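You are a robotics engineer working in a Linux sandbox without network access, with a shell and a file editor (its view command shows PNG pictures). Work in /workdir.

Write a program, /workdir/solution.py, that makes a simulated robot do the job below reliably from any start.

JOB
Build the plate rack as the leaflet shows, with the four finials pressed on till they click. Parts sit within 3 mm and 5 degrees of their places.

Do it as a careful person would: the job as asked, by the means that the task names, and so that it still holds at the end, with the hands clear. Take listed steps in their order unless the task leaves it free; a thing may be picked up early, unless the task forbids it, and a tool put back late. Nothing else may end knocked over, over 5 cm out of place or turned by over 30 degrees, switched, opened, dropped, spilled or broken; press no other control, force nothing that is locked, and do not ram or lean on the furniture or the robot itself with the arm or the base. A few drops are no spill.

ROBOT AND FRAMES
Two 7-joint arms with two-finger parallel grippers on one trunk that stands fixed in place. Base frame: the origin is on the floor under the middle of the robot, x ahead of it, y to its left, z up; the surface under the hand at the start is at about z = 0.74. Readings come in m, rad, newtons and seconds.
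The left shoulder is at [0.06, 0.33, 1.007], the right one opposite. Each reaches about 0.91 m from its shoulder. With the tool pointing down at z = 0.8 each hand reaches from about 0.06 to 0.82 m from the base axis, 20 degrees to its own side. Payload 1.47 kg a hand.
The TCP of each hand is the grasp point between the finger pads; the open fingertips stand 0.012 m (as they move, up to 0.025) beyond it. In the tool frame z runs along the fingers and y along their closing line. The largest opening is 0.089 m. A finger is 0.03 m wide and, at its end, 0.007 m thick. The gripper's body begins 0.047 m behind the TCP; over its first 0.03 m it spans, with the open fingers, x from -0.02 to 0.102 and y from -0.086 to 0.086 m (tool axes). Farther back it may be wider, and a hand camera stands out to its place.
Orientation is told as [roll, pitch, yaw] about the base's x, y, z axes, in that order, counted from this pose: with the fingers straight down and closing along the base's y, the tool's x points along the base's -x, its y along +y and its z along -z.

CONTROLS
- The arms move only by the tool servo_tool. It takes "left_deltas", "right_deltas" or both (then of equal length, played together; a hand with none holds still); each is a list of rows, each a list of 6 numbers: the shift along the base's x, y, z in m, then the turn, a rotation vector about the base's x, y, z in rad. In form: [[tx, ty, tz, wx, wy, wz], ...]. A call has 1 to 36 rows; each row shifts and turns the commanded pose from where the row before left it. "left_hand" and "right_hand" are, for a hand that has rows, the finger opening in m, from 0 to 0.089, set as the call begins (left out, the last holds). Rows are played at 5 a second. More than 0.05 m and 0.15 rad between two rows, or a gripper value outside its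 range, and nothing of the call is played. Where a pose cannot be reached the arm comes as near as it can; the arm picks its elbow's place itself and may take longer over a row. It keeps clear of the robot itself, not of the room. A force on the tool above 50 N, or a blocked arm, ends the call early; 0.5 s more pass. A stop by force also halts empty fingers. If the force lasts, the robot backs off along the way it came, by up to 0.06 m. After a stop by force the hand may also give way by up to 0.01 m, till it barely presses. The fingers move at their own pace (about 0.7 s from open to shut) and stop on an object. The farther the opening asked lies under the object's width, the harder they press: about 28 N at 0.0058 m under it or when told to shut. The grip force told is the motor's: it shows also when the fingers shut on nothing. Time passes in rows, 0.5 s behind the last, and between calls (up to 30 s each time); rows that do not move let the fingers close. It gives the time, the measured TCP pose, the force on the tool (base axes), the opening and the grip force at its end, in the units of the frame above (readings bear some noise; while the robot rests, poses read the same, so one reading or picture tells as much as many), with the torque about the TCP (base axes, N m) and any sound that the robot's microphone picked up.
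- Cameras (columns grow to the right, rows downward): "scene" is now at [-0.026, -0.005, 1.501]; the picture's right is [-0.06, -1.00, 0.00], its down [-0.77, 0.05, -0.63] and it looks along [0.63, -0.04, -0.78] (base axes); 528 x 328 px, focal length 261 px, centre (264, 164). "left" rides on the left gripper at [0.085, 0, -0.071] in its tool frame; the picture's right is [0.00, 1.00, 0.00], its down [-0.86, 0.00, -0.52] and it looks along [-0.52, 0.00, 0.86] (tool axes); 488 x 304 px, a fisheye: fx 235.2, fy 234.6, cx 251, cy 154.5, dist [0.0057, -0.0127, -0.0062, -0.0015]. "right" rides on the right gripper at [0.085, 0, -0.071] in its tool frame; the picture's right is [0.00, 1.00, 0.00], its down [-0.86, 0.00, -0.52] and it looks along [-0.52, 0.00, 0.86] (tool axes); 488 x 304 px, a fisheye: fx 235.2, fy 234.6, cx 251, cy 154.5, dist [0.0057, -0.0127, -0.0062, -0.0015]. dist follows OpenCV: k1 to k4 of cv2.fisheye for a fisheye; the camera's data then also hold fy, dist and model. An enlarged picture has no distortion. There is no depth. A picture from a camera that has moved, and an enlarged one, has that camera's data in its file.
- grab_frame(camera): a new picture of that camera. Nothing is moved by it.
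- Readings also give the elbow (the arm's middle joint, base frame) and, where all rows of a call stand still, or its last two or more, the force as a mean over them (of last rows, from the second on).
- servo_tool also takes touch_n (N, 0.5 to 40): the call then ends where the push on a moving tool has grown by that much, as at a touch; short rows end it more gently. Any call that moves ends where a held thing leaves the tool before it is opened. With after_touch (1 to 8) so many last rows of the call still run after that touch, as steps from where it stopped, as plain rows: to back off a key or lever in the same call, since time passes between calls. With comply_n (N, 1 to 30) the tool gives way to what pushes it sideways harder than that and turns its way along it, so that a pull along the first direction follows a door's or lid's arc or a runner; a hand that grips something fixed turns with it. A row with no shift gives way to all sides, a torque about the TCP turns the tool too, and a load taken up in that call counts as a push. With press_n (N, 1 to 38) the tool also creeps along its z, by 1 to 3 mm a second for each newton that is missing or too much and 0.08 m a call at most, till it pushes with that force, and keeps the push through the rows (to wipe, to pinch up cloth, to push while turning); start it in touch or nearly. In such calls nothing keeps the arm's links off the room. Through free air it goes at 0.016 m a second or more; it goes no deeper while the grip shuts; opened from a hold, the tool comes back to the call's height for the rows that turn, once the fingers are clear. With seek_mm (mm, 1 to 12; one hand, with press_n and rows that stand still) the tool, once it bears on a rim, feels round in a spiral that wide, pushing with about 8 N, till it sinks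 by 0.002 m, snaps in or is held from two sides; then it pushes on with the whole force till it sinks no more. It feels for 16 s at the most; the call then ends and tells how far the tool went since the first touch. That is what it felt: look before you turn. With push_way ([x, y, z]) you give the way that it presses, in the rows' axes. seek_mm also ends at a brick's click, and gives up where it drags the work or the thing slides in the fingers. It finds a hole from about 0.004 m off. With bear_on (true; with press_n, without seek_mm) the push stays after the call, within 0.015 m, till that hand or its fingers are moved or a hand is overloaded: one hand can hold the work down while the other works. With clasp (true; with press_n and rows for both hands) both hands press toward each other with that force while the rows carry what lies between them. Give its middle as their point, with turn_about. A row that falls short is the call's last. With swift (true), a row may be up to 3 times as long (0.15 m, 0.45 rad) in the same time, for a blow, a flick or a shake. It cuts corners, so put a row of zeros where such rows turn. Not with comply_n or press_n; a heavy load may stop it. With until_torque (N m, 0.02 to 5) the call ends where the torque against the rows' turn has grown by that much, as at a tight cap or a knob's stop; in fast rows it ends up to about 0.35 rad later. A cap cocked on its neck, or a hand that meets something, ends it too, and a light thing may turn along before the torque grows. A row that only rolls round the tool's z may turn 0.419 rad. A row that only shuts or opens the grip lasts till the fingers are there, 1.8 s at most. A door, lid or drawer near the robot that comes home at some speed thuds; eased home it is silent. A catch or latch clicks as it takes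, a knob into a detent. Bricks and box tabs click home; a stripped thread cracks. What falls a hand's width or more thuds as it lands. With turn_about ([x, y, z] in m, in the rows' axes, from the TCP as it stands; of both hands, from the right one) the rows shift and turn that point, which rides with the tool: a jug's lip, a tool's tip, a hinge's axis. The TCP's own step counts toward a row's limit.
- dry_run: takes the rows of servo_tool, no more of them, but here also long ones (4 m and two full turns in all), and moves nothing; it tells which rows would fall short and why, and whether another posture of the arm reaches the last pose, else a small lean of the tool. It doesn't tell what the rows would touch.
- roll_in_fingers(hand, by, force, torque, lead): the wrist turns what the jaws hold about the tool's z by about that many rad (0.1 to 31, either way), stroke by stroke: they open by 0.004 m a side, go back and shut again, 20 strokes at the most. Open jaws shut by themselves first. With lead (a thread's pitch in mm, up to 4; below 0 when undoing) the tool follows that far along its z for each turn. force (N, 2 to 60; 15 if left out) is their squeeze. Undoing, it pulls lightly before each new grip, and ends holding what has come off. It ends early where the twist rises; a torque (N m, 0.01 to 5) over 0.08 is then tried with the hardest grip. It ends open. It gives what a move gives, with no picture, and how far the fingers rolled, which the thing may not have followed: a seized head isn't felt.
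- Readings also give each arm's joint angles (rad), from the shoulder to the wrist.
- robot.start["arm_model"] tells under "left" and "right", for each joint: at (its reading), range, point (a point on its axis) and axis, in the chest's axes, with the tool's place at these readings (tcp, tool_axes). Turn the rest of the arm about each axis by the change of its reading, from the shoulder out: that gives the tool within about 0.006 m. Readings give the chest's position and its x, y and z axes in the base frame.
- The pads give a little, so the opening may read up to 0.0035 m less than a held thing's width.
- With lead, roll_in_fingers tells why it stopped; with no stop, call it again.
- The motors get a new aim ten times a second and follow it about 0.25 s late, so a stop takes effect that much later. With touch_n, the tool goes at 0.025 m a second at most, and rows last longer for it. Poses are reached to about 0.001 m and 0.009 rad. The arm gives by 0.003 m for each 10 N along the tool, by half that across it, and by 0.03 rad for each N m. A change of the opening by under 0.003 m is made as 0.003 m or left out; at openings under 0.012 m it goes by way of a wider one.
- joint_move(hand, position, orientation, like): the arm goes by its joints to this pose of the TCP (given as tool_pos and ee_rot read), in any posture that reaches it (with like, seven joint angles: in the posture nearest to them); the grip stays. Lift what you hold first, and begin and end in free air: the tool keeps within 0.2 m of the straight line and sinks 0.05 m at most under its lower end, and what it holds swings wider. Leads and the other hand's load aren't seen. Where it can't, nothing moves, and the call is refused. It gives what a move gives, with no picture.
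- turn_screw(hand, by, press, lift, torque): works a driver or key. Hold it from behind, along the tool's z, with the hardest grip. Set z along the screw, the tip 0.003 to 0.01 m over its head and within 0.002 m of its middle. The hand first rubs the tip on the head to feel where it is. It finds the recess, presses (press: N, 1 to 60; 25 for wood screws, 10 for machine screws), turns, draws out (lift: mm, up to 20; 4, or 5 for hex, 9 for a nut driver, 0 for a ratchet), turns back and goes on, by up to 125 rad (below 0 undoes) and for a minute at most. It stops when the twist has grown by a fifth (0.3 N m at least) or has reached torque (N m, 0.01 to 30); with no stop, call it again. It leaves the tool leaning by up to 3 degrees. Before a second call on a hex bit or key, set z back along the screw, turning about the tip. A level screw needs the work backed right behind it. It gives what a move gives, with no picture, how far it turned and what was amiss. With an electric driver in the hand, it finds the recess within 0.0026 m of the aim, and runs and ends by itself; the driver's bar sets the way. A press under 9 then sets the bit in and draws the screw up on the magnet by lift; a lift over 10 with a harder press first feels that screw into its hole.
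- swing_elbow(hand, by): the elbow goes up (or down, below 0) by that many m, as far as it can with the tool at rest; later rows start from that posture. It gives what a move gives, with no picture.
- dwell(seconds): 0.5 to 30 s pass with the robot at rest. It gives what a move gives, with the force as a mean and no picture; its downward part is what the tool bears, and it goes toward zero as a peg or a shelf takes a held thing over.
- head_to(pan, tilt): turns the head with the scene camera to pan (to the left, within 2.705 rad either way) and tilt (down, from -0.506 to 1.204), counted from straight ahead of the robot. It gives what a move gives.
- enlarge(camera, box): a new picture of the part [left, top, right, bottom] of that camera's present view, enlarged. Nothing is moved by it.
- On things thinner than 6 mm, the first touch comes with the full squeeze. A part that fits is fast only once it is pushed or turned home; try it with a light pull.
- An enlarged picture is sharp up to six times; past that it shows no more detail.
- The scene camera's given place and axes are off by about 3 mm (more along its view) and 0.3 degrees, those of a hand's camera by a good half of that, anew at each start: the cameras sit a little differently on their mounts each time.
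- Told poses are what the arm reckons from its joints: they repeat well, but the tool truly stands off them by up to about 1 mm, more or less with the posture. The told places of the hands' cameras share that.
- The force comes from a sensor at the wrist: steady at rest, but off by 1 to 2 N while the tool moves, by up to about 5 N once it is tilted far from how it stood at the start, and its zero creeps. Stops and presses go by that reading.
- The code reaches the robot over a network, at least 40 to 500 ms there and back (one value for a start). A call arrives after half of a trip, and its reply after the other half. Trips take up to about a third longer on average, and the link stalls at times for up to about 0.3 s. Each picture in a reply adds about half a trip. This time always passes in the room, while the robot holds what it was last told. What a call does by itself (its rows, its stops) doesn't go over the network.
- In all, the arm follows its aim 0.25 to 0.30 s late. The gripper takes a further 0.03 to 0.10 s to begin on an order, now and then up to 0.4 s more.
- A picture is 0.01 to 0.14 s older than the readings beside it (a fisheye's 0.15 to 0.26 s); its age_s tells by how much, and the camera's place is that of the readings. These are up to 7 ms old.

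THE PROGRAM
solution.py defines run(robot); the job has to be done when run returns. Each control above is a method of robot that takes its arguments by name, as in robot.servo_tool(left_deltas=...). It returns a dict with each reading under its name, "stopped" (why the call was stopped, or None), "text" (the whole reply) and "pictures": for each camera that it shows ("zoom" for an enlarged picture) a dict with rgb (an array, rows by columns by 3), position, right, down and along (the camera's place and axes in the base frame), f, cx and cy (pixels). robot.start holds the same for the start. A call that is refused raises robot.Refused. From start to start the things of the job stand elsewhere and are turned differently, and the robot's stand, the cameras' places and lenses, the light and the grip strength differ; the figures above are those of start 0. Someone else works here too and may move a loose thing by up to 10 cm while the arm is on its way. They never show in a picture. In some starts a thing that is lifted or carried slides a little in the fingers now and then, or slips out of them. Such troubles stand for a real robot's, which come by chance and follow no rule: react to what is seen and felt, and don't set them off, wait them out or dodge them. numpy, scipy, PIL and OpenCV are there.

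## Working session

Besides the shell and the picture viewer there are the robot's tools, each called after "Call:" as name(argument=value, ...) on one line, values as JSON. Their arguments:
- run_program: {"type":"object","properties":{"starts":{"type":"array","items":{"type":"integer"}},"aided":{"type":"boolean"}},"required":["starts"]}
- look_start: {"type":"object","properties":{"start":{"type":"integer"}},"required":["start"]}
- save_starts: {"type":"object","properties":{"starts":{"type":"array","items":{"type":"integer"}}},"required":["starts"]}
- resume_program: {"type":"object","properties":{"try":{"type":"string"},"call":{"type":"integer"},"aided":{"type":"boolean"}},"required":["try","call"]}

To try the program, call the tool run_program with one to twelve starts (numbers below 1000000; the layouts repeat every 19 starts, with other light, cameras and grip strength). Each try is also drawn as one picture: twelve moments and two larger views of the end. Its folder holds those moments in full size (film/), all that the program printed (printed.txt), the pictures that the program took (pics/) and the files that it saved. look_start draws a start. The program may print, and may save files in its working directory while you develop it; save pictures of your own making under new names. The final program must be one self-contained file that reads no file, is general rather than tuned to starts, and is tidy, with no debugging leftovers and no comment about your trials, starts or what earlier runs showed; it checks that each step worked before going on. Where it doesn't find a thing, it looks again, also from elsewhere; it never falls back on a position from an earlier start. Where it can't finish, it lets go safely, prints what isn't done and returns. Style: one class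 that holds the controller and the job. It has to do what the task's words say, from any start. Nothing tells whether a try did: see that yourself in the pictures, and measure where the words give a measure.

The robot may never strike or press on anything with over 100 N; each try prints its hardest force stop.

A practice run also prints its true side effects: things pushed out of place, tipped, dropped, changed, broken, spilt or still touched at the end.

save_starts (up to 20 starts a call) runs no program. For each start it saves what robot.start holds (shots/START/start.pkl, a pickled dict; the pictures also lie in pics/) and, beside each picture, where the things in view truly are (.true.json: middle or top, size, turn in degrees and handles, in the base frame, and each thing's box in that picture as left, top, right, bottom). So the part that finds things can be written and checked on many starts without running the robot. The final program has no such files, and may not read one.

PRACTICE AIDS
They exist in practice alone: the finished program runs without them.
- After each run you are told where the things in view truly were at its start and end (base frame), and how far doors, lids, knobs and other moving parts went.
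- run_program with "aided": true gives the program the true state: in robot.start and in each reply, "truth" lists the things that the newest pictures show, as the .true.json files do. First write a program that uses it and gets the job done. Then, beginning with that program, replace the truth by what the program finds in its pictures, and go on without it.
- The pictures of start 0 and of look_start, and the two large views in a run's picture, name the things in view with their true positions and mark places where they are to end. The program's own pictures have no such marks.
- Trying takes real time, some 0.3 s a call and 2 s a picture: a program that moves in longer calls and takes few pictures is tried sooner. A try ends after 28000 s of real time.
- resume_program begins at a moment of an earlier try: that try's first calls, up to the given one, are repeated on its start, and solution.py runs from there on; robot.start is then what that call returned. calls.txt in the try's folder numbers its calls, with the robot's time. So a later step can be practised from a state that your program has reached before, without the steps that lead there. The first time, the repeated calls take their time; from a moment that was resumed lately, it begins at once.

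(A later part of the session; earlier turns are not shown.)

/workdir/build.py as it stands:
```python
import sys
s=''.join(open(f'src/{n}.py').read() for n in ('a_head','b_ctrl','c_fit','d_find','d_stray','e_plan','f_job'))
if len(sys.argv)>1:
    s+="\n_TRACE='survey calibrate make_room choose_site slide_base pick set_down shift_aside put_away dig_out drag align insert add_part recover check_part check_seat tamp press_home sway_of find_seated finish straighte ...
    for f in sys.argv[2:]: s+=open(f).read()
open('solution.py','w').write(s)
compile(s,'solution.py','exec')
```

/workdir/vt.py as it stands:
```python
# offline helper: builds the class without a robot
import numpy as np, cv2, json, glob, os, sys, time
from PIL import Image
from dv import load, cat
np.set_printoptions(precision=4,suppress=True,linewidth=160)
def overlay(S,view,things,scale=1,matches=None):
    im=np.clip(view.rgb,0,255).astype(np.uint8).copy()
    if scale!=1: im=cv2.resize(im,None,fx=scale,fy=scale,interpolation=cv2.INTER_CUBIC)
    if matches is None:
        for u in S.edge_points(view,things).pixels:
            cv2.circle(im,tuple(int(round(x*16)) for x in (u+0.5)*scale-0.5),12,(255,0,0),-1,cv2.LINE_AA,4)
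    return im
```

```bash
cd /workdir; sed -n 1,330p src/f_job.py
```

```text
    # ------------------------------------------------------------------ getting ready

    def vantage(self, hand, point, off, away=0.28):
        """A tool pose from which the hand's camera looks at a point, or None."""
        for tilt in np.arange(0.1, 1.2, 0.1):
            tool = pose((0, 0, 0), tool_axes(bearing(hand, pose(point)) + off, tilt))
            eye = tool @ self.eye[hand]
            tool[:3, 3] = point - away * eye[:3, 2] - eye[:3, 3]
            if self.can_reach(hand, tool) and self.clearance(hand, tool, 0.089) > 0.025:
                return tool
        return None

    def calibrate(self):
        """Measures how the three cameras sit, from views of the base out of several directions."""
        base = self.base
        views = [self.look_at('scene', [base])]
        found = self.group([base], (0.004, 0.004, FIXED, FIXED, FIXED, 0.02))
        matches = self.fit(views, [found])
        for hand in ('right', 'left'):
            for offs in ((-1.0, -0.7, -0.4), (0.0,), (1.0, 0.7, 0.4)):
                tools = (self.vantage(hand, apply(base.pose, 0.022 * UP), off) for off in offs)
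                tool = next((tool for tool in tools if tool is not None), None)
                if tool is None:
                    continue
                self.travel(hand, tool, grip=0.089)
                view = self.look_at(hand, [base])
                found = self.group([base], (0.005, 0.005, 0.003, 0.005, 0.005, 0.01))
                seen = self.fit([view], [found])
                if found.quality < 0.6 or length(base.pose[:3, 3] - found.start[:3, 3]) > 0.015:
                    base.pose = found.start
                    raise RuntimeError('the base is not where it was seen')
                self.learn_colours(view)
                matches += seen
        base.pose = upright((*base.pose[:2, 3], TABLE), yaw_of(base.pose))
        found = self.group([base], (0.02, 0.02, 0.002, FIXED, FIXED, 0.05))
        mounts = dict(self.mount)
        for match in matches:
            match.group, match.trust = found, match.trust * (abs(match.miss) < 1.2) * 0.02
            match.view.pose = match.view.told @ twist(mounts[match.view.camera])
        for _ in range(4):
            self.adjust(matches, [found], mounts, MOUNT_DOUBT, np.inf)
        self.mount = mounts
        self.things = [base]
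        self.table = base.pose[2, 3]

    def learn_colours(self, view):
        """Notes how the table and the base's wood look to a hand's camera."""
        tints = self.tints(view.rgb)
        spots = [(x, y, 0.022) for x in PITCHES for y in (-0.02, 0, 0.02)]
        wood = np.median(sample(tints, project(view, apply(self.base.pose, [spots]))[0])[0], 0)
        lit = tints[tints[..., 2] > wood[2] - 1.0]
        table = np.median(lit[lit[:, 0] < np.percentile(lit[:, 0], 15) + 0.03], 0)
        self.palette.setdefault(view.camera, [table, wood[0] - table[0]])

    def make_room(self):
        """Slides the base to where both hands reach it, after clearing its way."""
        self.take_stock()
        self.site = self.choose_site()
        for part in self.all_of(*SLOTS, state='loose'):
            if self.in_the_way(part, part.pose, 0.018) or (
                    part.kind == 'finial' and not self.usable(part, part.pose)):
                self.shift_aside(part)
        shift = self.site[:3, 3] - self.base.pose[:3, 3]
        if length(shift) > 0.005:
            self.slide_base(shift)
        if length(self.site[:2, 3] - self.base.pose[:2, 3]) > 0.025:
            raise RuntimeError('the base did not slide to its site')
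        self.site = self.base.pose

    def slide_base(self, shift):
        """Hooks the fingertips into the base's holes and tows it along the table."""
        stand, was = self.tow_pose(shift), self.base.pose
        if stand is None:
            raise RuntimeError('no hand gets at the base')
        hand, hooked = stand
        self.travel(hand, raised(hooked, 0.05), grip=TOW_OPENING)
        views = [self.look_at(camera, [self.base], 0.02) for camera in (hand, 'scene')]
        if not self.refit(views, self.rack_group(0.004)):
            raise RuntimeError('the base is not where it was seen')
        hooked = self.base.pose @ inverse(was) @ hooked
        self.glide(hand, raised(hooked, 0.02), pace=0.012)
        if self.feel(hand, (raised(hooked, -0.004), 0.002), force=3.0) > 0.0075:
            raise RuntimeError('the fingers missed the holes of the base')
        self.move(hand, (raised(self.aim[hand], -0.001), 0.002))
        start = self.aim[hand]
        goal = pose(shift * (1 + 0.003 / length(shift))) @ start
        for _ in range(3):
            if self.feel(hand, (goal, 0.005), force=14.0) < 0.008:
                break
        moved = (self.tool(hand)[:3, 3] - start[:3, 3]) * (1, 1, 0)
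        self.shift_group(self.rack_group(), np.r_[self.base.pose[:3, :3].T @ moved, 0, 0, 0])
        self.ease(hand)
        self.move(hand, (raised(self.aim[hand], 0.012), 0.004))
        self.glide(hand, self.drawn_in(hand, raised(self.aim[hand], 0.05)), pace=0.012)
        views = [self.look_at(camera, [self.base], 0.02) for camera in (hand, 'scene')]
        if not self.refit(views, self.rack_group(0.006)):
            raise RuntimeError('the base did not follow the fingers')

    # ------------------------------------------------------------------ handling parts

    def pick(self, part, goal, plan, aside=False):
        """Checks a part from close by, takes it and lifts it."""
        for _ in range(3):
            hand, planned = plan.hand, self.levelled(part) @ plan.take
            self.travel(hand, raised(planned, 0.05), grip=plan.opening)
            self.check_part(hand, part)
            take = self.levelled(part) @ plan.take
            if apart(planned, take) < 0.006 and self.clearance(hand, take, plan.opening, [part]) > 0:
                break
            plan = self.plan(part, goal, aside)
            if plan is None:
                raise RuntimeError(f'a {part.kind} cannot be taken where it lies')
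        else:
            raise RuntimeError(f'a {part.kind} does not hold still')
        self.move(hand, (raised(take, 0.04), 0.01))
        if self.feel(hand, (raised(take, 0.006), 0.005), (take, 0.002), force=3.5) > 0.003:
            self.shunned.append((hand, take))
            part.margin = 0.004
            raise RuntimeError(f'the fingers met something on their way to a {part.kind}')
        if self.now['stopped']:
            self.move(hand, (raised(self.aim[hand], 0.0015), 0.002))
        self.set_grip(hand, 0.0)
        if abs(self.opening(hand) - plan.width) > 0.005:
            self.set_grip(hand, plan.opening)
            self.forget(part)
            raise RuntimeError(f'the fingers did not close on a {part.kind}')
        # Of the part's equivalent frames, the model keeps the one that is to meet the goal.
        part.pose, part.hand, part.width, part.slot = take @ plan.hold, hand, plan.width, None
        self.held, part.state, part.grip = part, 'held', self.centred(part, hand)
        part.margin = 0.0
        self.glide(hand, raised(self.aim[hand], 0.035), pace=0.012)

    def check_part(self, hand, part):
        """Measures a loose part from above."""
        views = [self.look_at(hand, [part], 0.03)]
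        if part.kind in BOARDS or off_kilter(part):
            views.append(self.look_at('scene', [part], 0.03))
        if self.refit(views, self.loose_group(part)) is False:
            self.forget(part)
            raise RuntimeError(f'a {part.kind} is not where it was seen')

    def centred(self, part, hand):
        """A part's pose in the tool's frame once the jaws have closed on it."""
        grip = inverse(self.tool(hand)) @ part.pose
        axis = grip[:3, 0 if part.kind in BOARDS else 2]
        square = Rotation.align_vectors([axis * (1, 0, 1)], [axis])[0].as_matrix()
        pads = pose(fingertip(part.width) * UP)
        grip = pads @ pose(rotation=square) @ inverse(pads) @ grip
        return pose((0, -solids(part.kind, grip)[0][0][1, 3], 0)) @ grip

    def set_down(self, spot):
        """Leaves the held part on the table and takes the hand off it."""
        part, hand = self.held, self.held.hand
        self.travel(hand, raised(spot @ inverse(part.grip), 0.025))
        self.measure_hold(SURE_HOLD, SLID_HOLD)
        down = spot @ inverse(part.grip)
        self.travel(hand, raised(down, 0.02))
        self.feel(hand, (raised(down, 0.008), 0.005), (raised(down, -0.006), 0.002), force=2.5)
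        self.let_go(hand, part.width + 0.01)
        part.pose = spot
        part.pose = self.levelled(part)
        back = self.aim[hand] @ pose(-0.025 * UP)
        self.glide(hand, back, self.drawn_in(hand, raised(back, 0.03)), pace=0.012)
        self.check_part(hand, part)

    def shift_aside(self, part, shun=None):
        """Moves a part to a free place from which it can be used. Returns if there was a way."""
        if self.any_take(part):
            for spot in self.free_spots(part, shun):
                plan = self.plan(part, spot, aside=True)
                if plan and self.usable(part, spot):
                    self.pick(part, spot, plan, aside=True)
                    self.set_down(spot)
                    return True
        return False

    def put_away(self):
        """Leaves the held part on the nearest free place that its grip allows."""
        part = self.held
        grip = SimpleNamespace(pose=inverse(part.grip), width=part.width)
        for spot in self.free_spots(part):
            give = self.stance(part.hand, part, raised(spot, 0.005), grip, 0.03)
            if give:
                part.grip = inverse(give[1]) @ raised(spot, 0.005)
                return self.set_down(spot)
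        raise RuntimeError(f'there is no free place for the {part.kind}')

    def dig_out(self, part):
        """Frees a part that no hand can take: moves a loose thing from beside it, or drags it out."""
        known = self.things
        others = [thing for thing in known if thing.state in ('loose', 'stored') and thing is not part]
        self.things = [thing for thing in known if not any(thing is other for other in others)]
        take = self.any_take(part)
        self.things = known

        def clear(points, margin):
            gaps = [min(distance(points, solid).min() for solid in solids(other.kind, other.pose))
                    for other in others]
            return any(gaps[k] < margin and self.shift_aside(others[k], centre_of(part))
                       for k in np.argsort(gaps)[:4])

        if take and clear(np.concatenate([apply(raised(take[1], h), self.hand_skin(take[2])[0])
                                          for h in (0, 0.03)]), 0.01):
            return
        if not self.drag(part) and not clear(self.part_skin(part.kind, part.pose), 0.07):
            raise RuntimeError(f'no hand gets at a {part.kind}')

    def drag(self, part):
        """Draws a part into the open under the shut fingers. Returns if there was a way."""
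        way = self.drag_way(part)
        if way:
            hand, tool, stroke = way
            self.travel(hand, raised(tool, 0.015), grip=0.0)
            self.feel(hand, (raised(tool, -0.008), 0.002), force=5.0)
            self.feel(hand, (pose(stroke) @ self.aim[hand], 0.005), force=12.0)
            part.pose = pose(stroke) @ part.pose
            self.forget(part)
            self.glide(hand, self.drawn_in(hand, raised(self.aim[hand], 0.06)), pace=0.012)
        return way is not None

    def place_of(self, part):
        return self.base.pose @ pose(part.slot)

    def seating(self):
        """The tool pose that has the held part in its place."""
        return self.place_of(self.held) @ inverse(self.held.grip)

    def measure_hold(self, *doubts):
        """Fits the held part and the rack in the same pictures. Returns if both were found."""
        part, hand = self.held, self.held.hand
        if part.kind in BOARDS:
            close = self.look_at(hand, [part])
        else:
            close = self.look(hand, corners((part.pose, np.array([0.06, 0.06, 0.001]), True)))
        views = [close, self.look_at('scene', self.rack() + [part], 0.0)]
        pads = self.tool(hand) @ pose((fingertip(part.width) - 0.005) * UP)
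        for slide, swing, doubt, need in doubts:
            poses = [(thing, thing.pose) for thing in self.things]
            rack = self.rack_group(doubt)
            hold = self.group([part], (slide, 0.0004, slide, 0.004, swing, 0.004), pads)
            self.fit(views, [rack, hold])
            if (rack.quality > 0.5 or rack.count < 40) and (hold.quality >= need or hold.count < 12):
                part.grip = inverse(self.tool(hand)) @ part.pose
                return True
            for thing, frame in poses:
                thing.pose = frame
        return False

    def showing_pose(self, over):
        """A tool pose near another, at which the held part's foot is seen against the bare table."""
        part, hand = self.held, self.held.hand
        for away in (0.05, 0.07, 0.1, 0.14, 0.19):
            tools = [pose(away * turn(angle * UP)[:, 0]) @ over for angle in np.arange(12) * np.pi / 6]
            for tool in sorted(tools, key=lambda tool: apart(tool, self.aim[hand])):
                foot, eye = (tool @ part.grip)[:3, 3], (tool @ self.eye[hand])[:3, 3]
                sight = foot + np.linspace(0, 0.2, 20)[:, None] * unit(foot - eye)
                if (self.can_reach(hand, tool) and self.gap(sight, skip=[part]) > 0.015
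                        and self.clearance(hand, tool, part.width, [part]) > 0.01):
                    return tool
        return over

    def align(self):
        """Holds the part just over its slot. Returns the tool pose that seats it."""
        part, hand = self.held, self.held.hand
        above = ENTRY[part.kind] + 0.009

        def over(extra):
            if not reachable(hand, raised(self.seating(), above)):
                raise RuntimeError(f'the hand cannot hold the {part.kind} over its place')
            return raised(self.seating(), above + extra)

        def measure(*doubts):
            if not self.measure_hold(*doubts):
                raise RuntimeError(f'the {part.kind} in the hand and the rack cannot be made out')

        # A dowel's foot does not show against the rail, so its hold is measured beside the rack.
        for _ in range(4 * (part.kind == 'dowel')):
            self.travel(hand, self.showing_pose(over(0.005)))
            measure(SHOWN_HOLD, SLID_HOLD)
            if lean_of(part.pose) < 0.03:
                break
        self.travel(hand, over(0.005))
        for _ in range(5):
            measure(*(KNOWN_HOLDS if part.kind == 'dowel' else (SURE_HOLD, SLID_HOLD)))
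            level = self.tool(hand)[2, 3] - self.seating()[2, 3]
            off = untwist(inverse(self.tool(hand)) @ raised(self.seating(), level))
            if length(off[:3]) > 0.008 or length(off[3:]) > 0.06:
                self.travel(hand, over(0.005))
                continue
            self.glide(hand, over(0.0), pace=0.01)
            if length(off[:3]) < 0.004 and length(off[3:]) < 0.03:
                way = self.place_of(part)[:3, 3] - part.pose[:3, 3]
                return pose(self.tool(hand)[:3, 3] + way, self.seating()[:3, :3])
        raise RuntimeError(f'the {part.kind} does not come to rest over its place')

    def insert(self, slot):
        """Lowers the held part into its slot, lets it go there and presses it home."""
        part, hand = self.held, self.held.hand
        part.slot = slot
        for _ in range(4):
            seated = self.align()
            over = self.aim[hand]
            lifts = np.arange(0, ENTRY[part.kind], 0.0005)
            early = next((lift for lift in lifts
                          if self.clearance(hand, raised(seated, lift), part.width, [part]) > 0.0012), None)
            if early is None:
                raise RuntimeError(f'the fingers are in the way of the {part.kind}')
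            if self.lower(seated, early):
                break
            self.glide(hand, over, pace=0.008)
        else:
            raise RuntimeError(f'the {part.kind} does not go into its place')
        self.let_go(hand, part.width + 0.009)
        proud = (ENTRY['dowel'] - 0.003) * (part.kind == 'dowel')
        part.pose, part.state = raised(self.place_of(part), proud), 'started'
        # The hand rises until the fingers could shut over the part.
        for lift in np.arange(0.025, 0.2, 0.005):
            clear = self.drawn_in(hand, raised(self.aim[hand], lift))
            if self.clearance(hand, clear, 0.0) > 0.006:
                break
        self.move(hand, (raised(self.aim[hand], 0.008), 0.004), (clear, 0.015))
        if part.kind == 'dowel' or (part.kind == 'finial' and not self.clicked):
            self.press_home(part)
        self.check_seat(part)

    def height_of(self, part):
        """How far the highest end of a part stands over its place."""
        place = self.place_of(part)
        ends = [(x, 0, 0) for x in (PITCHES[0], PITCHES[-1])] if part.kind in BOARDS else [(0, 0, 0)]
```

```bash
cd /workdir; sed -n 331,620p src/f_job.py
```

```text
        return abs(apply(part.pose, ends)[:, 2] - place[2, 3]).max()

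    def check_seat(self, part):
        """Counts a part as built if the pictures show it in its place."""
        views = [self.look_at(camera, [part], 0.04) for camera in (self.working, 'scene')]
        self.refit(views, self.rack_group(0.001))
        doubt = FIXED if part.kind == 'dowel' else 0.003
        if self.refit(views, self.seat_group(part, doubt), 0.4) is False or self.height_of(part) > 0.003:
            raise RuntimeError(f'the {part.kind} does not sit in its place')
        part.pose, part.state = self.place_of(part), 'built'

    def finish(self, part):
        """Looks again at a part whose seating went wrong, and presses it home if it is in its slot."""
        views = self.scout(centre_of(part), 0.17 if part.kind in BOARDS else 0.1)
        self.refit(views, self.rack_group())
        doubt = 0.015 if part.kind == 'dowel' else 0.005
        if not self.refit(views, self.seat_group(part, doubt), 0.6):
            return self.forget(part)
        if part.kind in BOARDS and self.height_of(part) > 0.003:
            part.state = 'loose'
            return None
        if part.kind in TURNED:
            part.drag = 30.0
            self.press_home(part)
        part.pose, part.state = self.place_of(part), 'built'
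        return None

    def press_home(self, part):
        """Presses a turned part into its place. A dowel pauses with its foot just over the base."""
        if part.kind == 'dowel' and self.height_of(part) > 0.025:
            self.tamp(part, 0.019)
        for _ in range(4):
            self.tamp(part)
            short = part.pose[2, 3] - self.place_of(part)[2, 3]
            if short < 0.0025 or (part.kind == 'finial' and self.clicked):
                return
            if part.kind != 'dowel' or not 0.009 < short < 0.018:
                break
            self.straighten(part)
        raise RuntimeError(f'the {part.kind} does not go down')

    def sway_of(self, part):
        """How far the top of a dowel that hangs in the rail stands off the axis of its holes."""
        views = [self.look_at(camera, [part], 0.04) for camera in (self.working, 'scene')]
        self.refit(views, self.rack_group(0.001))
        hinge, hanging = raised(self.place_of(part), 0.107), part.pose
        self.refit(views, self.group([part], (0.0003, 0.0003, 0.002, 0.03, 0.03, FIXED), hinge), 0.55)
        lean, part.pose = axis_of(part) * (1, 1, 0), hanging
        return lean * (self.height_of(part) + 0.008) * (0.022 < length(lean) < 0.1)

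    def straighten(self, part):
        """Pinches a dowel's top from two sides, so that its foot swings over the base's hole."""
        for spin in (-2, 2):
            tools = ((hand, twins('dowel', part.pose, bearing(hand, part.pose))[spin] @ grip.pose)
                     for grip in grips('dowel') if grip.usual for hand in SIDE)
            for hand, tool in tools:
                if reachable(hand, raised(tool, 0.03)) and self.clearance(hand, tool, 0.02, [part]) > 0:
                    self.travel(hand, raised(tool, 0.03), grip=0.02)
                    self.feel(hand, (tool, 0.004), force=3.0)
                    self.set_grip(hand, 0.0)
                    self.set_grip(hand, 0.02)
                    self.glide(hand, raised(tool, 0.03), pace=0.01)
                    break

    def lower(self, seated, early):
        """Feels the held part onto the rack and pushes it down. Returns if it has gone in."""
        part, hand = self.held, self.held.hand
        entry, free = ENTRY[part.kind], self.force(hand)

        def depth():
            return seated[2, 3] + entry - self.tool(hand)[2, 3]

        legs = [(raised(seated, entry + 0.005), 0.004), (raised(seated, entry - 0.005), 0.002)]
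        if part.kind in ('post', 'rail', 'strip'):
            legs += [(raised(seated, early + 0.004), 0.005), (raised(seated, early - 0.003), 0.002)]
        self.feel(hand, *legs, force=4.0)
        self.clicked = False
        if part.kind == 'finial':
            self.push(hand, raised(seated, -0.002), 17, free)
            self.ease(hand)
            return depth() > 0.002
        # Only a part that a light push has got into the mouth of its hole may be pushed hard.
        if depth() < 0.004:
            self.push(hand, raised(seated, entry - 0.005), 5, free)
        entered = depth() > (0.0013 if part.kind in TURNED else 0.004)
        if entered and part.kind == 'dowel':
            self.push(hand, raised(seated, entry - 0.013), 27, free)
            self.push(hand, raised(seated, early), 8, free, 0.024)
        elif entered and depth() < entry - early - 0.002:
            self.push(hand, raised(seated, early), 16, free)
        self.ease(hand)
        # A dowel that has entered is never drawn back, for it would lift the rail.
        return entered if part.kind == 'dowel' else depth() > entry - early - 0.003

    def push(self, hand, goal, force, free, stride=0.005):
        """Pushes straight down to a goal, till it clicks or needs more than that force."""
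        sunk = 0.0
        for _ in range(36):
            tool, load = self.tool(hand), self.force(hand) - free
            left = tool[2, 3] - goal[2, 3]
            if left < 0.0008 or load[2] > force or self.clicked:
                return
            # The arm gives sideways under load; this keeps the fingertips on their line.
            wanted = pose(0.0003 * load * (1, 1, 0)) @ raised(goal, left)
            straight = wanted @ inverse(tool) @ self.aim[hand]
            step = min(left + 0.0005, max(2 * sunk, 0.003), stride)
            if self.move(hand, (squared(raised(straight, -step)), max(0.002, step / 5))):
                return
            sunk = tool[2, 3] - self.tool(hand)[2, 3]

    def ease(self, hand):
        """Takes the push off the tool without moving it."""
        if length(self.tool(hand)[:3, 3] - self.aim[hand][:3, 3]) > 0.002:
            self.move(hand, (self.tool(hand), 0.004))

    def tamp(self, part, leave=0.0):
        """Presses on a part's top with the shut fingers until it is that much over its place."""
        place = self.place_of(part)
        top = apply(place, (TURNED[part.kind][-1, 1] + leave) * UP)
        proud = max(part.pose[2, 3] - place[2, 3] - leave, 0.0)
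        ways = sorted(itertools.product(SIDE, (0, 0.1, 0.2, 0.35, 0.5, 0.65), (0, -0.6, 0.6)),
                      key=lambda way: way[1] + 0.6 * (way[0] != self.working))
        for hand, tilt, off in ways:
            axes = tool_axes(bearing(hand, place) + off, tilt)
            edge = -0.0135 if tilt and part.kind == 'dowel' else 0.0
            down = pose(top - axes @ (edge, 0, fingertip(0)), axes)
            over = raised(down, proud + 0.006)
            if (self.can_reach(hand, over) and stretch(hand, over) < 0.62
                    and self.clearance(hand, raised(down, 0.004), 0.0, [part]) > 0.002):
                break
        else:
            raise RuntimeError(f'no hand can press on the {part.kind}')
        self.travel(hand, over, grip=0.0)
        sway = self.sway_of(part) if part.kind == 'dowel' and not leave else np.zeros(3)
        free, self.clicked = self.force(hand), False
        self.feel(hand, (down, 0.004), force=3.0)
        down = raised(self.tool(hand), down[2, 3] - self.tool(hand)[2, 3])
        if leave:
            self.push(hand, down, 40, free, 0.012)
            part.drag = np.clip(self.force(hand)[2] - free[2], 10, 30)
        else:
            # The fingers take the top along once they bear on it.
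            self.push(hand, down, 5, free)
            self.push(hand, pose(-sway) @ raised(down, -0.002), part.drag + 10, free)
        short = self.tool(hand)[2, 3] - down[2, 3]
        self.ease(hand)
        self.move(hand, (raised(down, 0.012 + short), 0.006))
        part.pose = raised(self.place_of(part), leave + short)

    # ------------------------------------------------------------------ the job

    def open_slots(self, kind):
        filled = [part.slot for part in self.all_of(kind, state='built')]
        return [slot for slot in SLOTS[kind] if slot not in filled]

    def best_way(self, part):
        """The cheapest plan that takes a part, as it lies, to an open slot: (plan, slot) or None."""
        askew = abs(roll_of(part.pose)) > 0.2 if part.kind in BOARDS else off_kilter(part)
        if askew and part.kind not in ('post', 'dowel'):
            return None
        slots = sorted(self.open_slots(part.kind), key=lambda slot: (slot[1], slot[0]))
        ways = ((self.plan(part, self.base.pose @ pose(slot)), slot) for slot in slots)
        ways = (way for way in ways if way[0])
        return min(ways, key=lambda way: way[0].cost, default=None) if part.kind == 'finial' else next(ways, None)

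    def is_on_rack(self, part):
        points = self.part_skin(part.kind, part.pose) * (1, 1, 0) + self.table * UP
        return distance(points, solids('base', self.base.pose)[0]).min() < 0.002

    def add_part(self, kind):
        """Takes the handiest part of a kind to an open slot, or does what that needs first."""
        if self.held is not None:
            return self.insert(self.held.slot)
        self.take_stock()
        for part in self.all_of(*SLOTS, state='started'):
            return self.finish(part)
        if length(self.site[:2, 3] - self.base.pose[:2, 3]) > 0.025:
            return self.make_room()
        self.site = self.base.pose

        def rank(part):
            if kind in ('post', 'dowel'):
                return not self.is_on_rack(part), part.state == 'stored', part.pose[:2, 3] @ (1, 0.2)
            way = self.best_way(part)
            return not self.is_on_rack(part), way[0].cost if way else np.inf

        parts = sorted((part for part in self.all_of(kind) if part.state != 'built'), key=rank)
        if not parts:
            self.lost.discard(kind)
            raise RuntimeError(f'a {kind} is nowhere to be seen')
        for part in parts:
            way = self.best_way(part)
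            if way:
                self.pick(part, self.base.pose @ pose(way[1]), way[0])
                return self.insert(way[1])
            if self.shift_aside(part):
                return None
        return self.dig_out(parts[0])

    def withdraw(self):
        """Frees the working hand and takes it up, over anything that may stand about unseen."""
        hand = self.working
        if hand is None:
            return
        self.aim[hand] = self.tool(hand)
        if self.held is None and 0.003 < self.opening(hand) < 0.03:
            self.set_grip(hand, self.opening(hand) + 0.004)
        high = self.drawn_in(hand, raised(self.aim[hand], max(self.table + HEADROOM - self.aim[hand][2, 3], 0.03)))
        try:
            way = self.route(hand, high)
        except RuntimeError:
            back = self.aim[hand] @ pose(-0.1 * UP)
            self.feel(hand, (back, 0.005), (raised(back, high[2, 3] - back[2, 3]), 0.005), force=6.0)
        else:
            self.move(hand, *[(step, 0.012) for step in way], rest=2)
        self.aim[hand] = self.tool(hand)

    def recover(self):
        """Looks at the table anew after a failed step. A held part gets one more try."""
        self.withdraw()
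        self.survey()
        if self.held is not None and (self.held.slot is None or self.unrest):
            self.put_away()

    def persist(self, step, tries=6):
        """Does a step; if it fails, recovers and does it again, in ever more varied ways."""
        for attempt in range(tries):
            self.unrest = 0.4 * max(0, attempt - 1)
            try:
                if attempt:
                    self.recover()
                return step()
            except self.troubles as trouble:
                print(f'Trouble: {trouble}.')
        raise RuntimeError('the same step failed again and again')

    def get_ready(self):
        if self.base is None:
            self.survey()
        self.calibrate()

    def assemble(self):
        for kind, slots in SLOTS.items():
            for _ in range(2 * len(slots) + 16):
                if self.open_slots(kind):
                    self.persist(lambda: self.add_part(kind))
            if self.open_slots(kind):
                raise RuntimeError(f'a {kind} cannot be brought to its place')
        self.use(None)

    def lay_down(self):
        """Lowers a held part straight down until it rests, and lets go of it."""
        if self.held is not None:
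            hand, start = self.held.hand, self.aim[self.held.hand]
            fall = lowest(self.held.kind, self.held.pose) - self.table
            self.feel(hand, (raised(start, -fall - 0.005), 0.005), force=3.0)
            self.let_go(hand, self.held.width + 0.01)
            self.move(hand, (start, 0.012))

    def give_up(self, trouble):
        """Tells what is left to do, and ends with empty hands at the sides."""
        left = ', '.join(f'{kind} x {len(self.open_slots(kind))}' for kind in SLOTS if self.open_slots(kind))
        print(f'The rack is not finished: {trouble}. Still to be fitted: {left or "nothing"}.')
        self.unrest = 1.0
        for step in (self.recover, self.lay_down, lambda: self.use(None)):
            try:
                step()
            except self.troubles as more:
                print(f'Trouble: {more}.')

    def build(self):
        try:
            for hand in ('right', 'left'):
                self.unfold(hand)
            self.call('head_to', pan=0.0, tilt=0.87)
            self.call('dwell', seconds=0.5)
            for step in (self.get_ready, self.survey, self.make_room):
                self.persist(step)
            self.assemble()
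            print('The rack is built.')
        except self.troubles as trouble:
            self.give_up(trouble)


def run(robot):
    RackBuilder(robot).build()
```

```bash
cd /workdir; cat inject.py; echo ------; cat src/z_dev.py; echo ------; ls runs | tr '\n' ' '
```

```text
_P = dict(post=0.3, rail=0.4, dowel=0.15, strip=0.4, finial=0.25)
_align, _assemble = RackBuilder.align, RackBuilder.assemble
def _align2(S):
    part = S.held
    if not hasattr(S, '_rng'):
        S._rng = np.random.default_rng(int(S.lens['scene']['rgb'].sum()) % 100000); S._drops = 0
    if S._drops < 5 and not getattr(part, '_tried', False) and S._rng.random() < _P[part.kind] * (0.3 if getattr(S, '_just', False) else 1):
        S._drops += 1; S._just = True
        def glide(hand, *goals, pace=0.04, grip=None):
            path = [S.aim[hand]]
            for g in goals: path += between(path[-1], g, pace)
            k = int(S._rng.integers(0, min(len(path), 14)))
            S.move(hand, *[(p, 0.05) for p in path[1:k + 1]])
            S.held = None; S.forget(part)
            _say(f'INJECT {_f(part)}')
            S.move(hand, *[(p, 0.05) for p in path[k + 1:k + 4]], grip=part.width + 0.012, rest=1)
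            raise RuntimeError(f'INJ {part.kind}')
        S.glide = glide
        try: S.travel(part.hand, raised(S.seating(), ENTRY[part.kind] + 0.014))
        finally: del S.glide
    S._just = False; part._tried = True
    return _align(S)
RackBuilder.align = _align2
_persist = RackBuilder.persist
RackBuilder.persist = lambda S, step: _persist(S, step, 5)
def _assemble2(S):
    for _ in range(2):
        try: return _assemble(S)
        except RuntimeError as e:
            kind = next(k for k in SLOTS if S.open_slots(k)); print('GAVE UP', kind, e); _say('GAVEUP')
            if kind in ('post', 'rail') or S.held: return
            S.recover()
            rest = [p for p in S.all_of(kind) if p.state != 'built']
            if len(S.all_of(kind)) == len(SLOTS[kind]): S.forget(max(rest, key=off_kilter))
            SLOTS[kind].remove(S.open_slots(kind)[-1])
RackBuilder.assemble = _assemble2
------


# ---- development tracing (not part of the final program)
import time as _time, traceback as _tb, os as _os, pickle as _pk
np.set_printoptions(precision=4, suppress=True, linewidth=200)
_log = open('trace.txt', 'w', buffering=1)
_depth = [0]; _PICKLE = True
_npic = [0]
def _f(a):
    if isinstance(a, SimpleNamespace):
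        if hasattr(a, 'kind'): return f"{a.kind}@{_f(a.pose)}"
        if hasattr(a, 'take'): return f"plan({a.hand} c={a.cost:.2f} o={a.opening:.3f} w={a.width:.3f} take={_f(a.take)})"
        return 'ns'
    if isinstance(a, np.ndarray) and a.shape == (4, 4):
        p = ' '.join(f'{x:.4f}' for x in a[:3, 3])
        if a[2, 2] < -0.05: return f"[{p} h{np.degrees(heading_of(a)):.1f} t{np.degrees(np.arctan2(a[2,0],-a[2,2])):.1f}]"
        return f"[{p} y{np.degrees(yaw_of(a)):.1f} l{np.degrees(lean_of(a)):.1f}]"
    if isinstance(a, (float, np.floating)): return f'{a:.4f}'
    if isinstance(a, (tuple, list)): return '(' + ','.join(map(_f, a)) + ')'
    return str(a) if isinstance(a, (str, int, np.ndarray, type(None))) else type(a).__name__
def _say(s): _log.write('  ' * _depth[0] + s + '\n')
def _trace(name):
    old = getattr(RackBuilder, name)
    def new(self, *a, **k):
        _say(f"{name} {' '.join(map(_f, a))} t={self.now['time']:.0f}")
        if name in ("add_part", "recover") and _depth[0] == 0 and _PICKLE:
            _pk.dump({k: v for k, v in self.__dict__.items() if k not in ('robot', 'skins')}, open(f'st{_ncall[0]:03d}.pkl', 'wb'))
        _depth[0] += 1
        try: r = old(self, *a, **k)
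        finally: _depth[0] -= 1
        if r is not None: _say(f'  ={_f(r)}')
        if name in ('survey', 'calibrate'):
            _say('  things ' + ' '.join(_f(t) for t in self.things if t.state == 'loose' or t.kind in ('base', 'holder')))
        if name == 'calibrate': _say(f"  table {self.table:.4f} mounts { {c: (m * 1000).round(1).tolist() for c, m in self.mount.items()} }")
        return r
    setattr(RackBuilder, name, new)
for _n in _TRACE:
    if hasattr(RackBuilder, _n): _trace(_n)
_call = RackBuilder.call
_ncall = [0]
def _call2(self, control, **k):
    r = _call(self, control, **k)
    h = 'left' if 'left_deltas' in k else 'right' if 'right_deltas' in k else None
    if h:
        extra = [l for l in r['text'].split('\n') if any(w in l for w in ('reach', 'click', 'thud', 'ound'))]
        _say(f"#{_ncall[0]} {h[0]} n{len(k[h + '_deltas'])} {'T%.1f' % k['touch_n'] if 'touch_n' in k else ''} {_f(self.tool(h))} F{self.force(h)} o{self.opening(h)} j{np.round(self.now[h + '_joint angles'][:5], 1).tolist()} {(r['stopped'] or '').replace('stopped in row','STOP').replace(' hand): the force on the tool changed by as much as was asked','touch').split(';')[0]} {' '.join(extra)[:200]}")
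    return r
RackBuilder.call = _call2
_fit = RackBuilder.fit
def _fit2(self, views, groups, *a, **k):
    ms = _fit(self, views, groups, *a, **k)
    tag = ''
    if len(views) <= 3:
        ims = []
        for v in views:
            im = np.clip(v.rgb, 0, 255).astype(np.uint8).copy()
            for m in ms:
                if m.view is v:
                    for u, ok in zip(project(v, apply(m.group.frame, m.local))[0], m.trust * (abs(m.miss) < 1.2)):
                        cv2.circle(im, (int(u[0] * 16), int(u[1] * 16)), 14, (0, 0, 255) if ok > 0.5 else (255, 0, 0), -1, cv2.LINE_AA, 4)
            ims.append(np.pad(im, ((0, 488 - im.shape[0]), (0, 0), (0, 0))))
        _npic[0] += 1; tag = f'ov{_npic[0]:03d}'
        cv2.imwrite(tag + '.jpg', np.hstack(ims)[..., ::-1], [cv2.IMWRITE_JPEG_QUALITY, 88])
    _say(f"fit {tag} " + ' | '.join(f"{g.things[0].kind} q{g.quality:.2f} n{g.count} d{(untwist(inverse(g.start) @ g.frame) * 1000).round(1)}" for g in groups))
    return ms
RackBuilder.fit = _fit2
_seen = []
_words = set()
def _truth(t):
    m = np.array(t.get('centre') or (0, 0, 0), float)
    if not any(n == t.get('name') and length(m - p) < 0.003 and abs(t['tilt'] - a) < 2 for n, p, a in _seen):
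        _seen.append((t.get('name'), m, t['tilt']))
        _say(f"TRUTH {t['name'].split()[-1]} {m} y{t['yaw']:.0f} t{t['tilt']} {t['foot_top_z']}")
class _Robot:
    def __init__(s, r): s._r = r; s.start = r.start; s.Refused = r.Refused
    def __getattr__(s, n):
        f = getattr(s._r, n)
        def g(**k):
            _ncall[0] += 1
            r = f(**k)
            for i, t in enumerate(r.get('truth') or []):
                _truth(t)
            for l in r.get('text', '').split('\n'):
                if 'heard' in l: _say('SOUND ' + l)
                w = l.split(':')[0]
                if w not in _words and len(w) < 40: _words.add(w); _say('WORD ' + l[:150])
            return r
        return g
_run = run
def run(robot):
    t = _time.time()
    try: _run(_Robot(robot))
    except Exception:
        _say(_tb.format_exc()); print(_tb.format_exc()[-160:])
    print('real', round(_time.time() - t), 'cpu', round(_time.process_time()), 'MB', __import__('resource').getrusage(0).ru_maxrss // 1024)
_print = print
def print(*a):
    s = ' '.join(map(str, a)); _say('PRINT ' + s); _print(s.replace('Trouble: ', '')[:160])
------
002_start0 003_start7 004_start7 005_start7 006_start0 006_start1 006_start2 006_start3 006_start4 006_start5 006_start6 006_start7 006_start8 006_start9 007_start10 007_start11 007_start12 007_start13 007_start14 007_start15 007_start16 007_start17 007_start18 008_start11 009_start8 010_start7 011_start8 012_start20 012_start22 012_start24 012_start25 012_start29 012_start8 013_start8 014_start20 014_start22 014_start25 014_start33 014_start37 014_start8 015_start20 015_start33 015_start37 016_start20 016_start22 016_start24 016_start25 016_start33 016_start37 017_start0 017_start1 017_start10 017_start11 017_start13 017_start16 017_start2 017_start4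 017_start6 017_start9 018_start0 018_start1 018_start11 018_start2 018_start3 018_start4 018_start5 018_start9 019_start0 019_start1 019_start11 019_start2 019_start3 019_start4 019_start5 019_start9 020_start0 021_start38 021_start39 021_start40 021_start41 021_start42 021_start43 021_start47 021_start49 021_start50 021_start53 021_start54 021_start56 022_start57 022_start59 022_start60 022_start63 022_start64 022_start65 022_start69 022_start70 022_start72 022_start75 023_start64 024_start76 024_start77 024_start80 024_start85 024_start87 024_start88 024_start89 024_start92 024_start94 024_start97 
```

```bash
cd /workdir; for d in runs/0*_start*; do n=$(grep -c "left the tool" $d/trace.txt 2>/dev/null); m=$(grep -c -i "inject" $d/trace.txt 2>/dev/null); p=$(grep -c slipped $d/printed.txt); echo -n "$(basename $d):$n/$m/$p  "; done; echo; cat seg.sh ev.sh
```

```text
002_start0://0  003_start7://0  004_start7://0  005_start7://0  006_start0://0  006_start1://0  006_start2://0  006_start3://0  006_start4://0  006_start5://0  006_start6://0  006_start7://0  006_start8://0  006_start9://0  007_start10://0  007_start11://0  007_start12://0  007_start13://0  007_start14://0  007_start15://0  007_start16://0  007_start17://0  007_start18://0  008_start11://0  009_start8:1/0/0  010_start7:1/0/1  011_start8:1/0/0  012_start20:1/0/0  012_start22:1/0/0  012_start24:3/0/1  012_start25:0/0/0  012_start29:1/0/0  012_start8:0/0/0  013_start8://0  014_start20:1/0/1  014_start22:0/0/0  014_start25:0/0/0  014_start33:0/0/0  014_start37:1/0/0  014_start8:0/0/0  015_start20:2/0/0  015_start33:1/0/0  015_start37:4/0/0  016_start20:0/0/0  016_start22:0/0/0  016_start24:2/0/1  016_start25:0/0/0  016_start33:0/0/0  016_start37:0/0/0  017_start0:0/0/0  017_start1:0/0/0  017_start10:0/0/0  017_start11:0/0/0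  017_start13:2/0/1  017_start16:0/0/0  017_start2:0/0/0  017_start4:0/0/0  017_start6:2/0/1  017_start9:0/0/0  018_start0:0/0/0  018_start1:0/0/0  018_start11:0/0/0  018_start2:0/0/0  018_start3:0/0/0  018_start4:0/0/0  018_start5:0/0/0  018_start9:0/0/0  019_start0:0/2/0  019_start1:0/8/0  019_start11:0/2/0  019_start2:0/2/0  019_start3:0/1/0  019_start4:0/1/0  019_start5:1/6/1  019_start9:0/1/0  020_start0:0/0/0  021_start38:4/0/2  021_start39:0/0/0  021_start40:0/0/0  021_start41:0/0/0  021_start42:0/0/0  021_start43:0/0/0  021_start47:3/0/2  021_start49:0/0/0  021_start50:0/0/0  021_start53:0/0/0  021_start54:0/0/0  021_start56:0/0/0  022_start57:6/2/3  022_start59:2/3/1  022_start60:0/5/0  022_start63:0/5/0  022_start64:3/5/2  022_start65:0/3/0  022_start69:0/5/0  022_start70:2/4/1  022_start72:0/5/0  022_start75:0/5/0  023_start64://0  024_start76:0/3/1  024_start77:0/4/0  024_start80:0/4/0  024_start85:0/4/0  024_start87:0/2/0  024_start88:0/5/0  024_start89:0/5/0  024_start92:0/5/0  024_start94:0/3/0  024_start97:4/4/2  
#!/bin/bash
# seg.sh run pattern nth lines [width]
f=runs/$1/trace.txt
n=$(grep -n "$2" $f | sed -n ${3:-1}p | cut -d: -f1)
tail -n +$n $f | grep -v "^ *fit  \|^ *=plan\|^ *=\[" | sed -E "s/^ +/ /; s/0\.([0-9]{4})/.\1/g; s/ +/ /g; s/TRUTH/T/; s/\(lefttouch|\(righttouch//" | head -${4:-20} | cut -c1-${5:-110}
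#!/bin/bash
# ev.sh run from-pattern nth lines : event-level trace (no moves, no fits)
f=runs/$1/trace.txt
n=$(grep -n "$2" $f | sed -n ${3:-1}p | cut -d: -f1)
tail -n +$n $f | grep -v "^ *fit  \|^ *fit ov\|^ *#\|^ *=\[\|^ *=(\|WORD\|  things\|^ *survey\|^ *add_part\|=True\|^ *scout\|^ *find_stray\|^ *check_part\|^ *align" | sed -E "s/^ +/ /; s/0\.([0-9]{3})[0-9]/.\1/g; s/ +/ /g; s/TRUTH/T/; s/take=\[[^]]*\]//; s/ t=[0-9]+//" | head -${4:-20} | cut -c1-${5:-130}
```

```bash
cd /workdir; cp -r src src_bak_ctx8; grep -n "dig_out\|drag \|PRINT\|INJECT" runs/024_start97/trace.txt | sed -E "s/ +/ /g" | cut -c1-150 | head -30; grep "TRUTH base" runs/024_start97/trace.txt | tail -1; echo; grep -n "dig_out\|drag \|PRINT\|INJECT" runs/024_start87/trace.txt | sed -E "s/ +/ /g" | cut -c1-150 | head -20;  grep "TRUTH base" runs/024_start87/trace.txt | tail -1
```

```text
161: INJECT post@[0.6020 0.2291 0.7932 y93.0 l0.3]
164:PRINT Trouble: INJ post.
248:PRINT Trouble: the left hand did not reach its place.
257:PRINT Trouble: a post slipped out of the fingers.
367: INJECT rail@[0.6636 -0.0956 0.9101 y62.4 l0.4]
370:PRINT Trouble: INJ rail.
489: INJECT dowel@[0.5754 0.0565 0.8872 y99.2 l0.3]
493:PRINT Trouble: INJ dowel.
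1034:PRINT Trouble: the dowel does not go down.
1196:PRINT Trouble: the dowel does not go down.
1570: dig_out dowel@[0.6008 -0.0084 0.7706 y-20.9 l89.9] t=1756
1571: drag dowel@[0.6008 -0.0084 0.7706 y-20.9 l89.9] t=1756
1573:PRINT Trouble: no hand gets at a dowel.
1592: dig_out dowel@[0.6007 -0.0099 0.7706 y-21.0 l89.9] t=1794
1593: drag dowel@[0.6007 -0.0099 0.7706 y-21.0 l89.9] t=1794
1595:PRINT Trouble: no hand gets at a dowel.
1612: dig_out dowel@[0.6007 -0.0101 0.7706 y-20.9 l89.9] t=1794
1613: drag dowel@[0.6007 -0.0101 0.7706 y-20.9 l89.9] t=1794
1615:PRINT Trouble: no hand gets at a dowel.
1632: dig_out dowel@[0.6006 -0.0102 0.7706 y-20.9 l89.9] t=1794
1633: drag dowel@[0.6006 -0.0102 0.7706 y-20.9 l89.9] t=1794
1635:PRINT Trouble: no hand gets at a dowel.
1652: dig_out dowel@[0.6006 -0.0102 0.7706 y-21.0 l89.9] t=1794
1653: drag dowel@[0.6006 -0.0102 0.7706 y-21.0 l89.9] t=1794
1655:PRINT Trouble: no hand gets at a dowel.
1656:PRINT GAVE UP dowel the same step failed again and again
1709: INJECT strip@[0.6006 -0.2587 0.9064 y39.8 l0.2]
1711:PRINT Trouble: INJ strip.
1793:PRINT Trouble: a finial slipped out of the fingers.
1998:PRINT The rack is built.
    TRUTH base [ 0.622 -0.021  0.751] y83 t0 [0.74, 0.762]

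311: INJECT post@[0.5745 0.2144 0.9100 y117.2 l0.5]
316:PRINT Trouble: INJ post.
894: INJECT dowel@[0.5386 0.1565 0.9011 y106.5 l0.2]
898:PRINT Trouble: INJ dowel.
960:PRINT Trouble: there is no free way for the left hand.
997:PRINT Trouble: a dowel is not where it was seen.
1056:PRINT Trouble: the dowel in the hand and the rack cannot be made out.
1106:PRINT Trouble: the dowel in the hand and the rack cannot be made out.
1107:PRINT GAVE UP dowel the same step failed again and again
1109:PRINT The rack is built.
1110:PRINT real 1688 cpu 190 MB 392
    TRUTH base [0.55  0.123 0.751] y94 t0 [0.74, 0.762]
```

```bash
cd /workdir; cat mock2.py; cat mock.py | head -60
```

```text
# mock2.py LAYOUT... : whole job offline with a perfect arm and no pictures (after build.py dev)
import sys,os,pickle,time,glob,json,numpy as np,importlib.util
from types import SimpleNamespace as NS
os.makedirs('/tmp/mock',exist_ok=True)
from vt import load
class R:
    class Refused(Exception): pass
    def __init__(s,st): s.start=st; s.rows=0; s.calls=0
    def servo_tool(s,**k):
        L=s.L; h='left' if 'left_deltas' in k else 'right'; T=s.S.aim[h].copy(); now={}
        assert 1<=len(k[h+'_deltas'])<=36
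        s.calls+=1; s.rows+=len(k[h+'_deltas'])
        for r in k[h+'_deltas']:
            assert np.linalg.norm(r[:3])<=0.0501 and np.linalg.norm(r[3:])<=0.15,r
            T=L.pose(T[:3,3]+r[:3],L.turn(r[3:])@T[:3,:3])
        if h+'_hand' in k: now[h+'_opening']=k[h+'_hand'] or s.S.w
        now.update({h+'_tool_pos':T[:3,3],h+'_ee_rot':L.Rotation.from_matrix(T[:3,:3]@L.TOOL_AT_REST).as_euler('xyz'),'stopped':None,'text':''}); return now
    def joint_move(s,hand,position,orientation,like):
        return {hand+'_tool_pos':position,hand+'_ee_rot':orientation,hand+'_joint angles':like,'stopped':None,'text':''}
for k in sys.argv[1:]:
    os.makedirs(f'/tmp/mock/{k}',exist_ok=True); os.chdir(f'/tmp/mock/{k}')
    spec=importlib.util.spec_from_file_location('sol','/workdir/solution.py'); L=importlib.util.module_from_spec(spec); spec.loader.exec_module(L)
    L._PICKLE=False
    r=R(pickle.load(open(f'/workdir/shots/{k}/start.pkl','rb'))); S=L.RackBuilder(r); r.S=S; r.L=L; S.w=0
    for h in L.SIDE: S.unfold(h)
    f=f'/workdir/data/w2_{k}.pkl'
    if not os.path.exists(f):
        hs=S.hand_screens; S.hand_screens=lambda c:[]
        vs=[S.view_of('scene',load(g)) for g in [f'/workdir/data/s{k}/005_scene.png']+sorted(glob.glob(f'/workdir/data/s{k}/*zoom.png'))]
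        top=S.top_view(vs); top.views=vs[1:]; S.map_table(top); S.find_base(top); S.find_missing(top)
        pickle.dump((S.things,S.bare,S.table_edge,S.table_top),open(f,'wb'))
    S.things,S.bare,S.table_edge,S.table_top=pickle.load(open(f,'rb')); S.base=S.all_of('base')[0]; S.things=[NS(**{**vars(L.thing_at('post',0)),**vars(t)}) for t in S.things]; S.base=S.all_of('base')[0]
    S.look=lambda *a:NS(); S.survey=lambda:S.use(None)
    def fit(views,groups,**k):
        for g in groups: g.quality,g.count=1,100
    S.fit=fit; S.hunt=lambda kind:print('HUNT',kind)
    pick=S.pick; plans=[]
    def pk(part,goal,plan,aside=False):
        plans.append(f"{part.kind[0]}{'*' if aside else ''}{plan.hand[0]}{plan.cost:.1f}"); S.w=plan.width; pick(part,goal,plan,aside); S.w=0
    S.pick=pk
    route=S.route; rt=[]
    def ro(*a):
        t=time.process_time()
        try: return route(*a)
        finally: rt.append(time.process_time()-t)
    S.route=ro
    t=time.process_time()
    try:
        S.persist(S.make_room); S.assemble()
    except RuntimeError as e: print('FAIL',e)
    print(k,len(S.things),[len(S.open_slots(k)) for k in L.SLOTS],'cpu %.0f route %.0f max %.1f'%(time.process_time()-t,sum(rt),max(rt)),r.calls,r.rows,' '.join(plans),flush=True)
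# mock.py DROPNAME... : runs the built solution.py's job flow offline with a perfect arm and no pictures
import sys,os,pickle,numpy as np,importlib.util,dd
os.makedirs('/tmp/mock',exist_ok=True); os.chdir('/tmp/mock')
spec=importlib.util.spec_from_file_location('sol','/workdir/solution.py'); L=importlib.util.module_from_spec(spec); spec.loader.exec_module(L)
L._PICKLE=False
from types import SimpleNamespace as NS
class R:
    class Refused(Exception): pass
    def __init__(s,S): s.S=S
    def servo_tool(s,**k):
        h='left' if 'left_deltas' in k else 'right'; T=s.S.aim[h].copy(); now={}
        assert 1<=len(k[h+'_deltas'])<=36
        for r in k[h+'_deltas']:
            assert np.linalg.norm(r[:3])<=0.0501 and np.linalg.norm(r[3:])<=0.15,r
            T=L.pose(T[:3,3]+r[:3],L.turn(r[3:])@T[:3,:3])
        if h+'_hand' in k: now[h+'_opening']=k[h+'_hand'] or s.S.w
        now.update({h+'_tool_pos':T[:3,3],h+'_ee_rot':L.Rotation.from_matrix(T[:3,:3]@L.TOOL_AT_REST).as_euler('xyz'),'stopped':None,'text':''}); return now
for n in sys.argv[1:]:
    d=dd.load(n); S=L.RackBuilder.__new__(L.RackBuilder); S.__dict__.update(d['state']); S.skins={}; S.now=d['now']; S.last_seen={}; S.unrest=0; S.robot=R(S); S.w=0
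    S.lens={'scene':{'rgb':np.ones(3)*len(n)}}
    p=pickle.load(open(f'/workdir/data/stray{n}.pkl','rb')); S.things.append(p); S.settle(p)
    S.look=lambda *a:NS(); S.survey=lambda:S.use(None)
    def fit(views,groups,**k):
        for g in groups: g.quality,g.count=1,100
    S.fit=fit
    stance=S.stance; pick=S.pick
    def pk(part,goal,plan,aside=False): S.w=plan.width; pick(part,goal,plan,aside); S.w=0
    S.pick=pk
    def hunt(kind):
        f=S.last_seen.get(kind,L.pose((0.4,-0.3+0.1*len(S.all_of(kind)),0))); S.scout(f[:3,3]*(1,1,0)+(0,0,.76),0.2)
        f=L.pose((0.35,-0.4,0),f[:3,:3]) if f[2,3]>0.78 or kind not in S.last_seen else f; S.last_seen.pop(kind,None)
        f[1,3]+=0.06*len(S.all_of(kind,state='loose'))*(f[2,3]==0)
        S.things.append(L.thing_at(kind,L.raised(f,S.table-L.lowest(kind,f))))
    S.hunt=hunt
    S.assemble(); print(n,'done',[len(S.open_slots(k)) for k in L.SLOTS])
```

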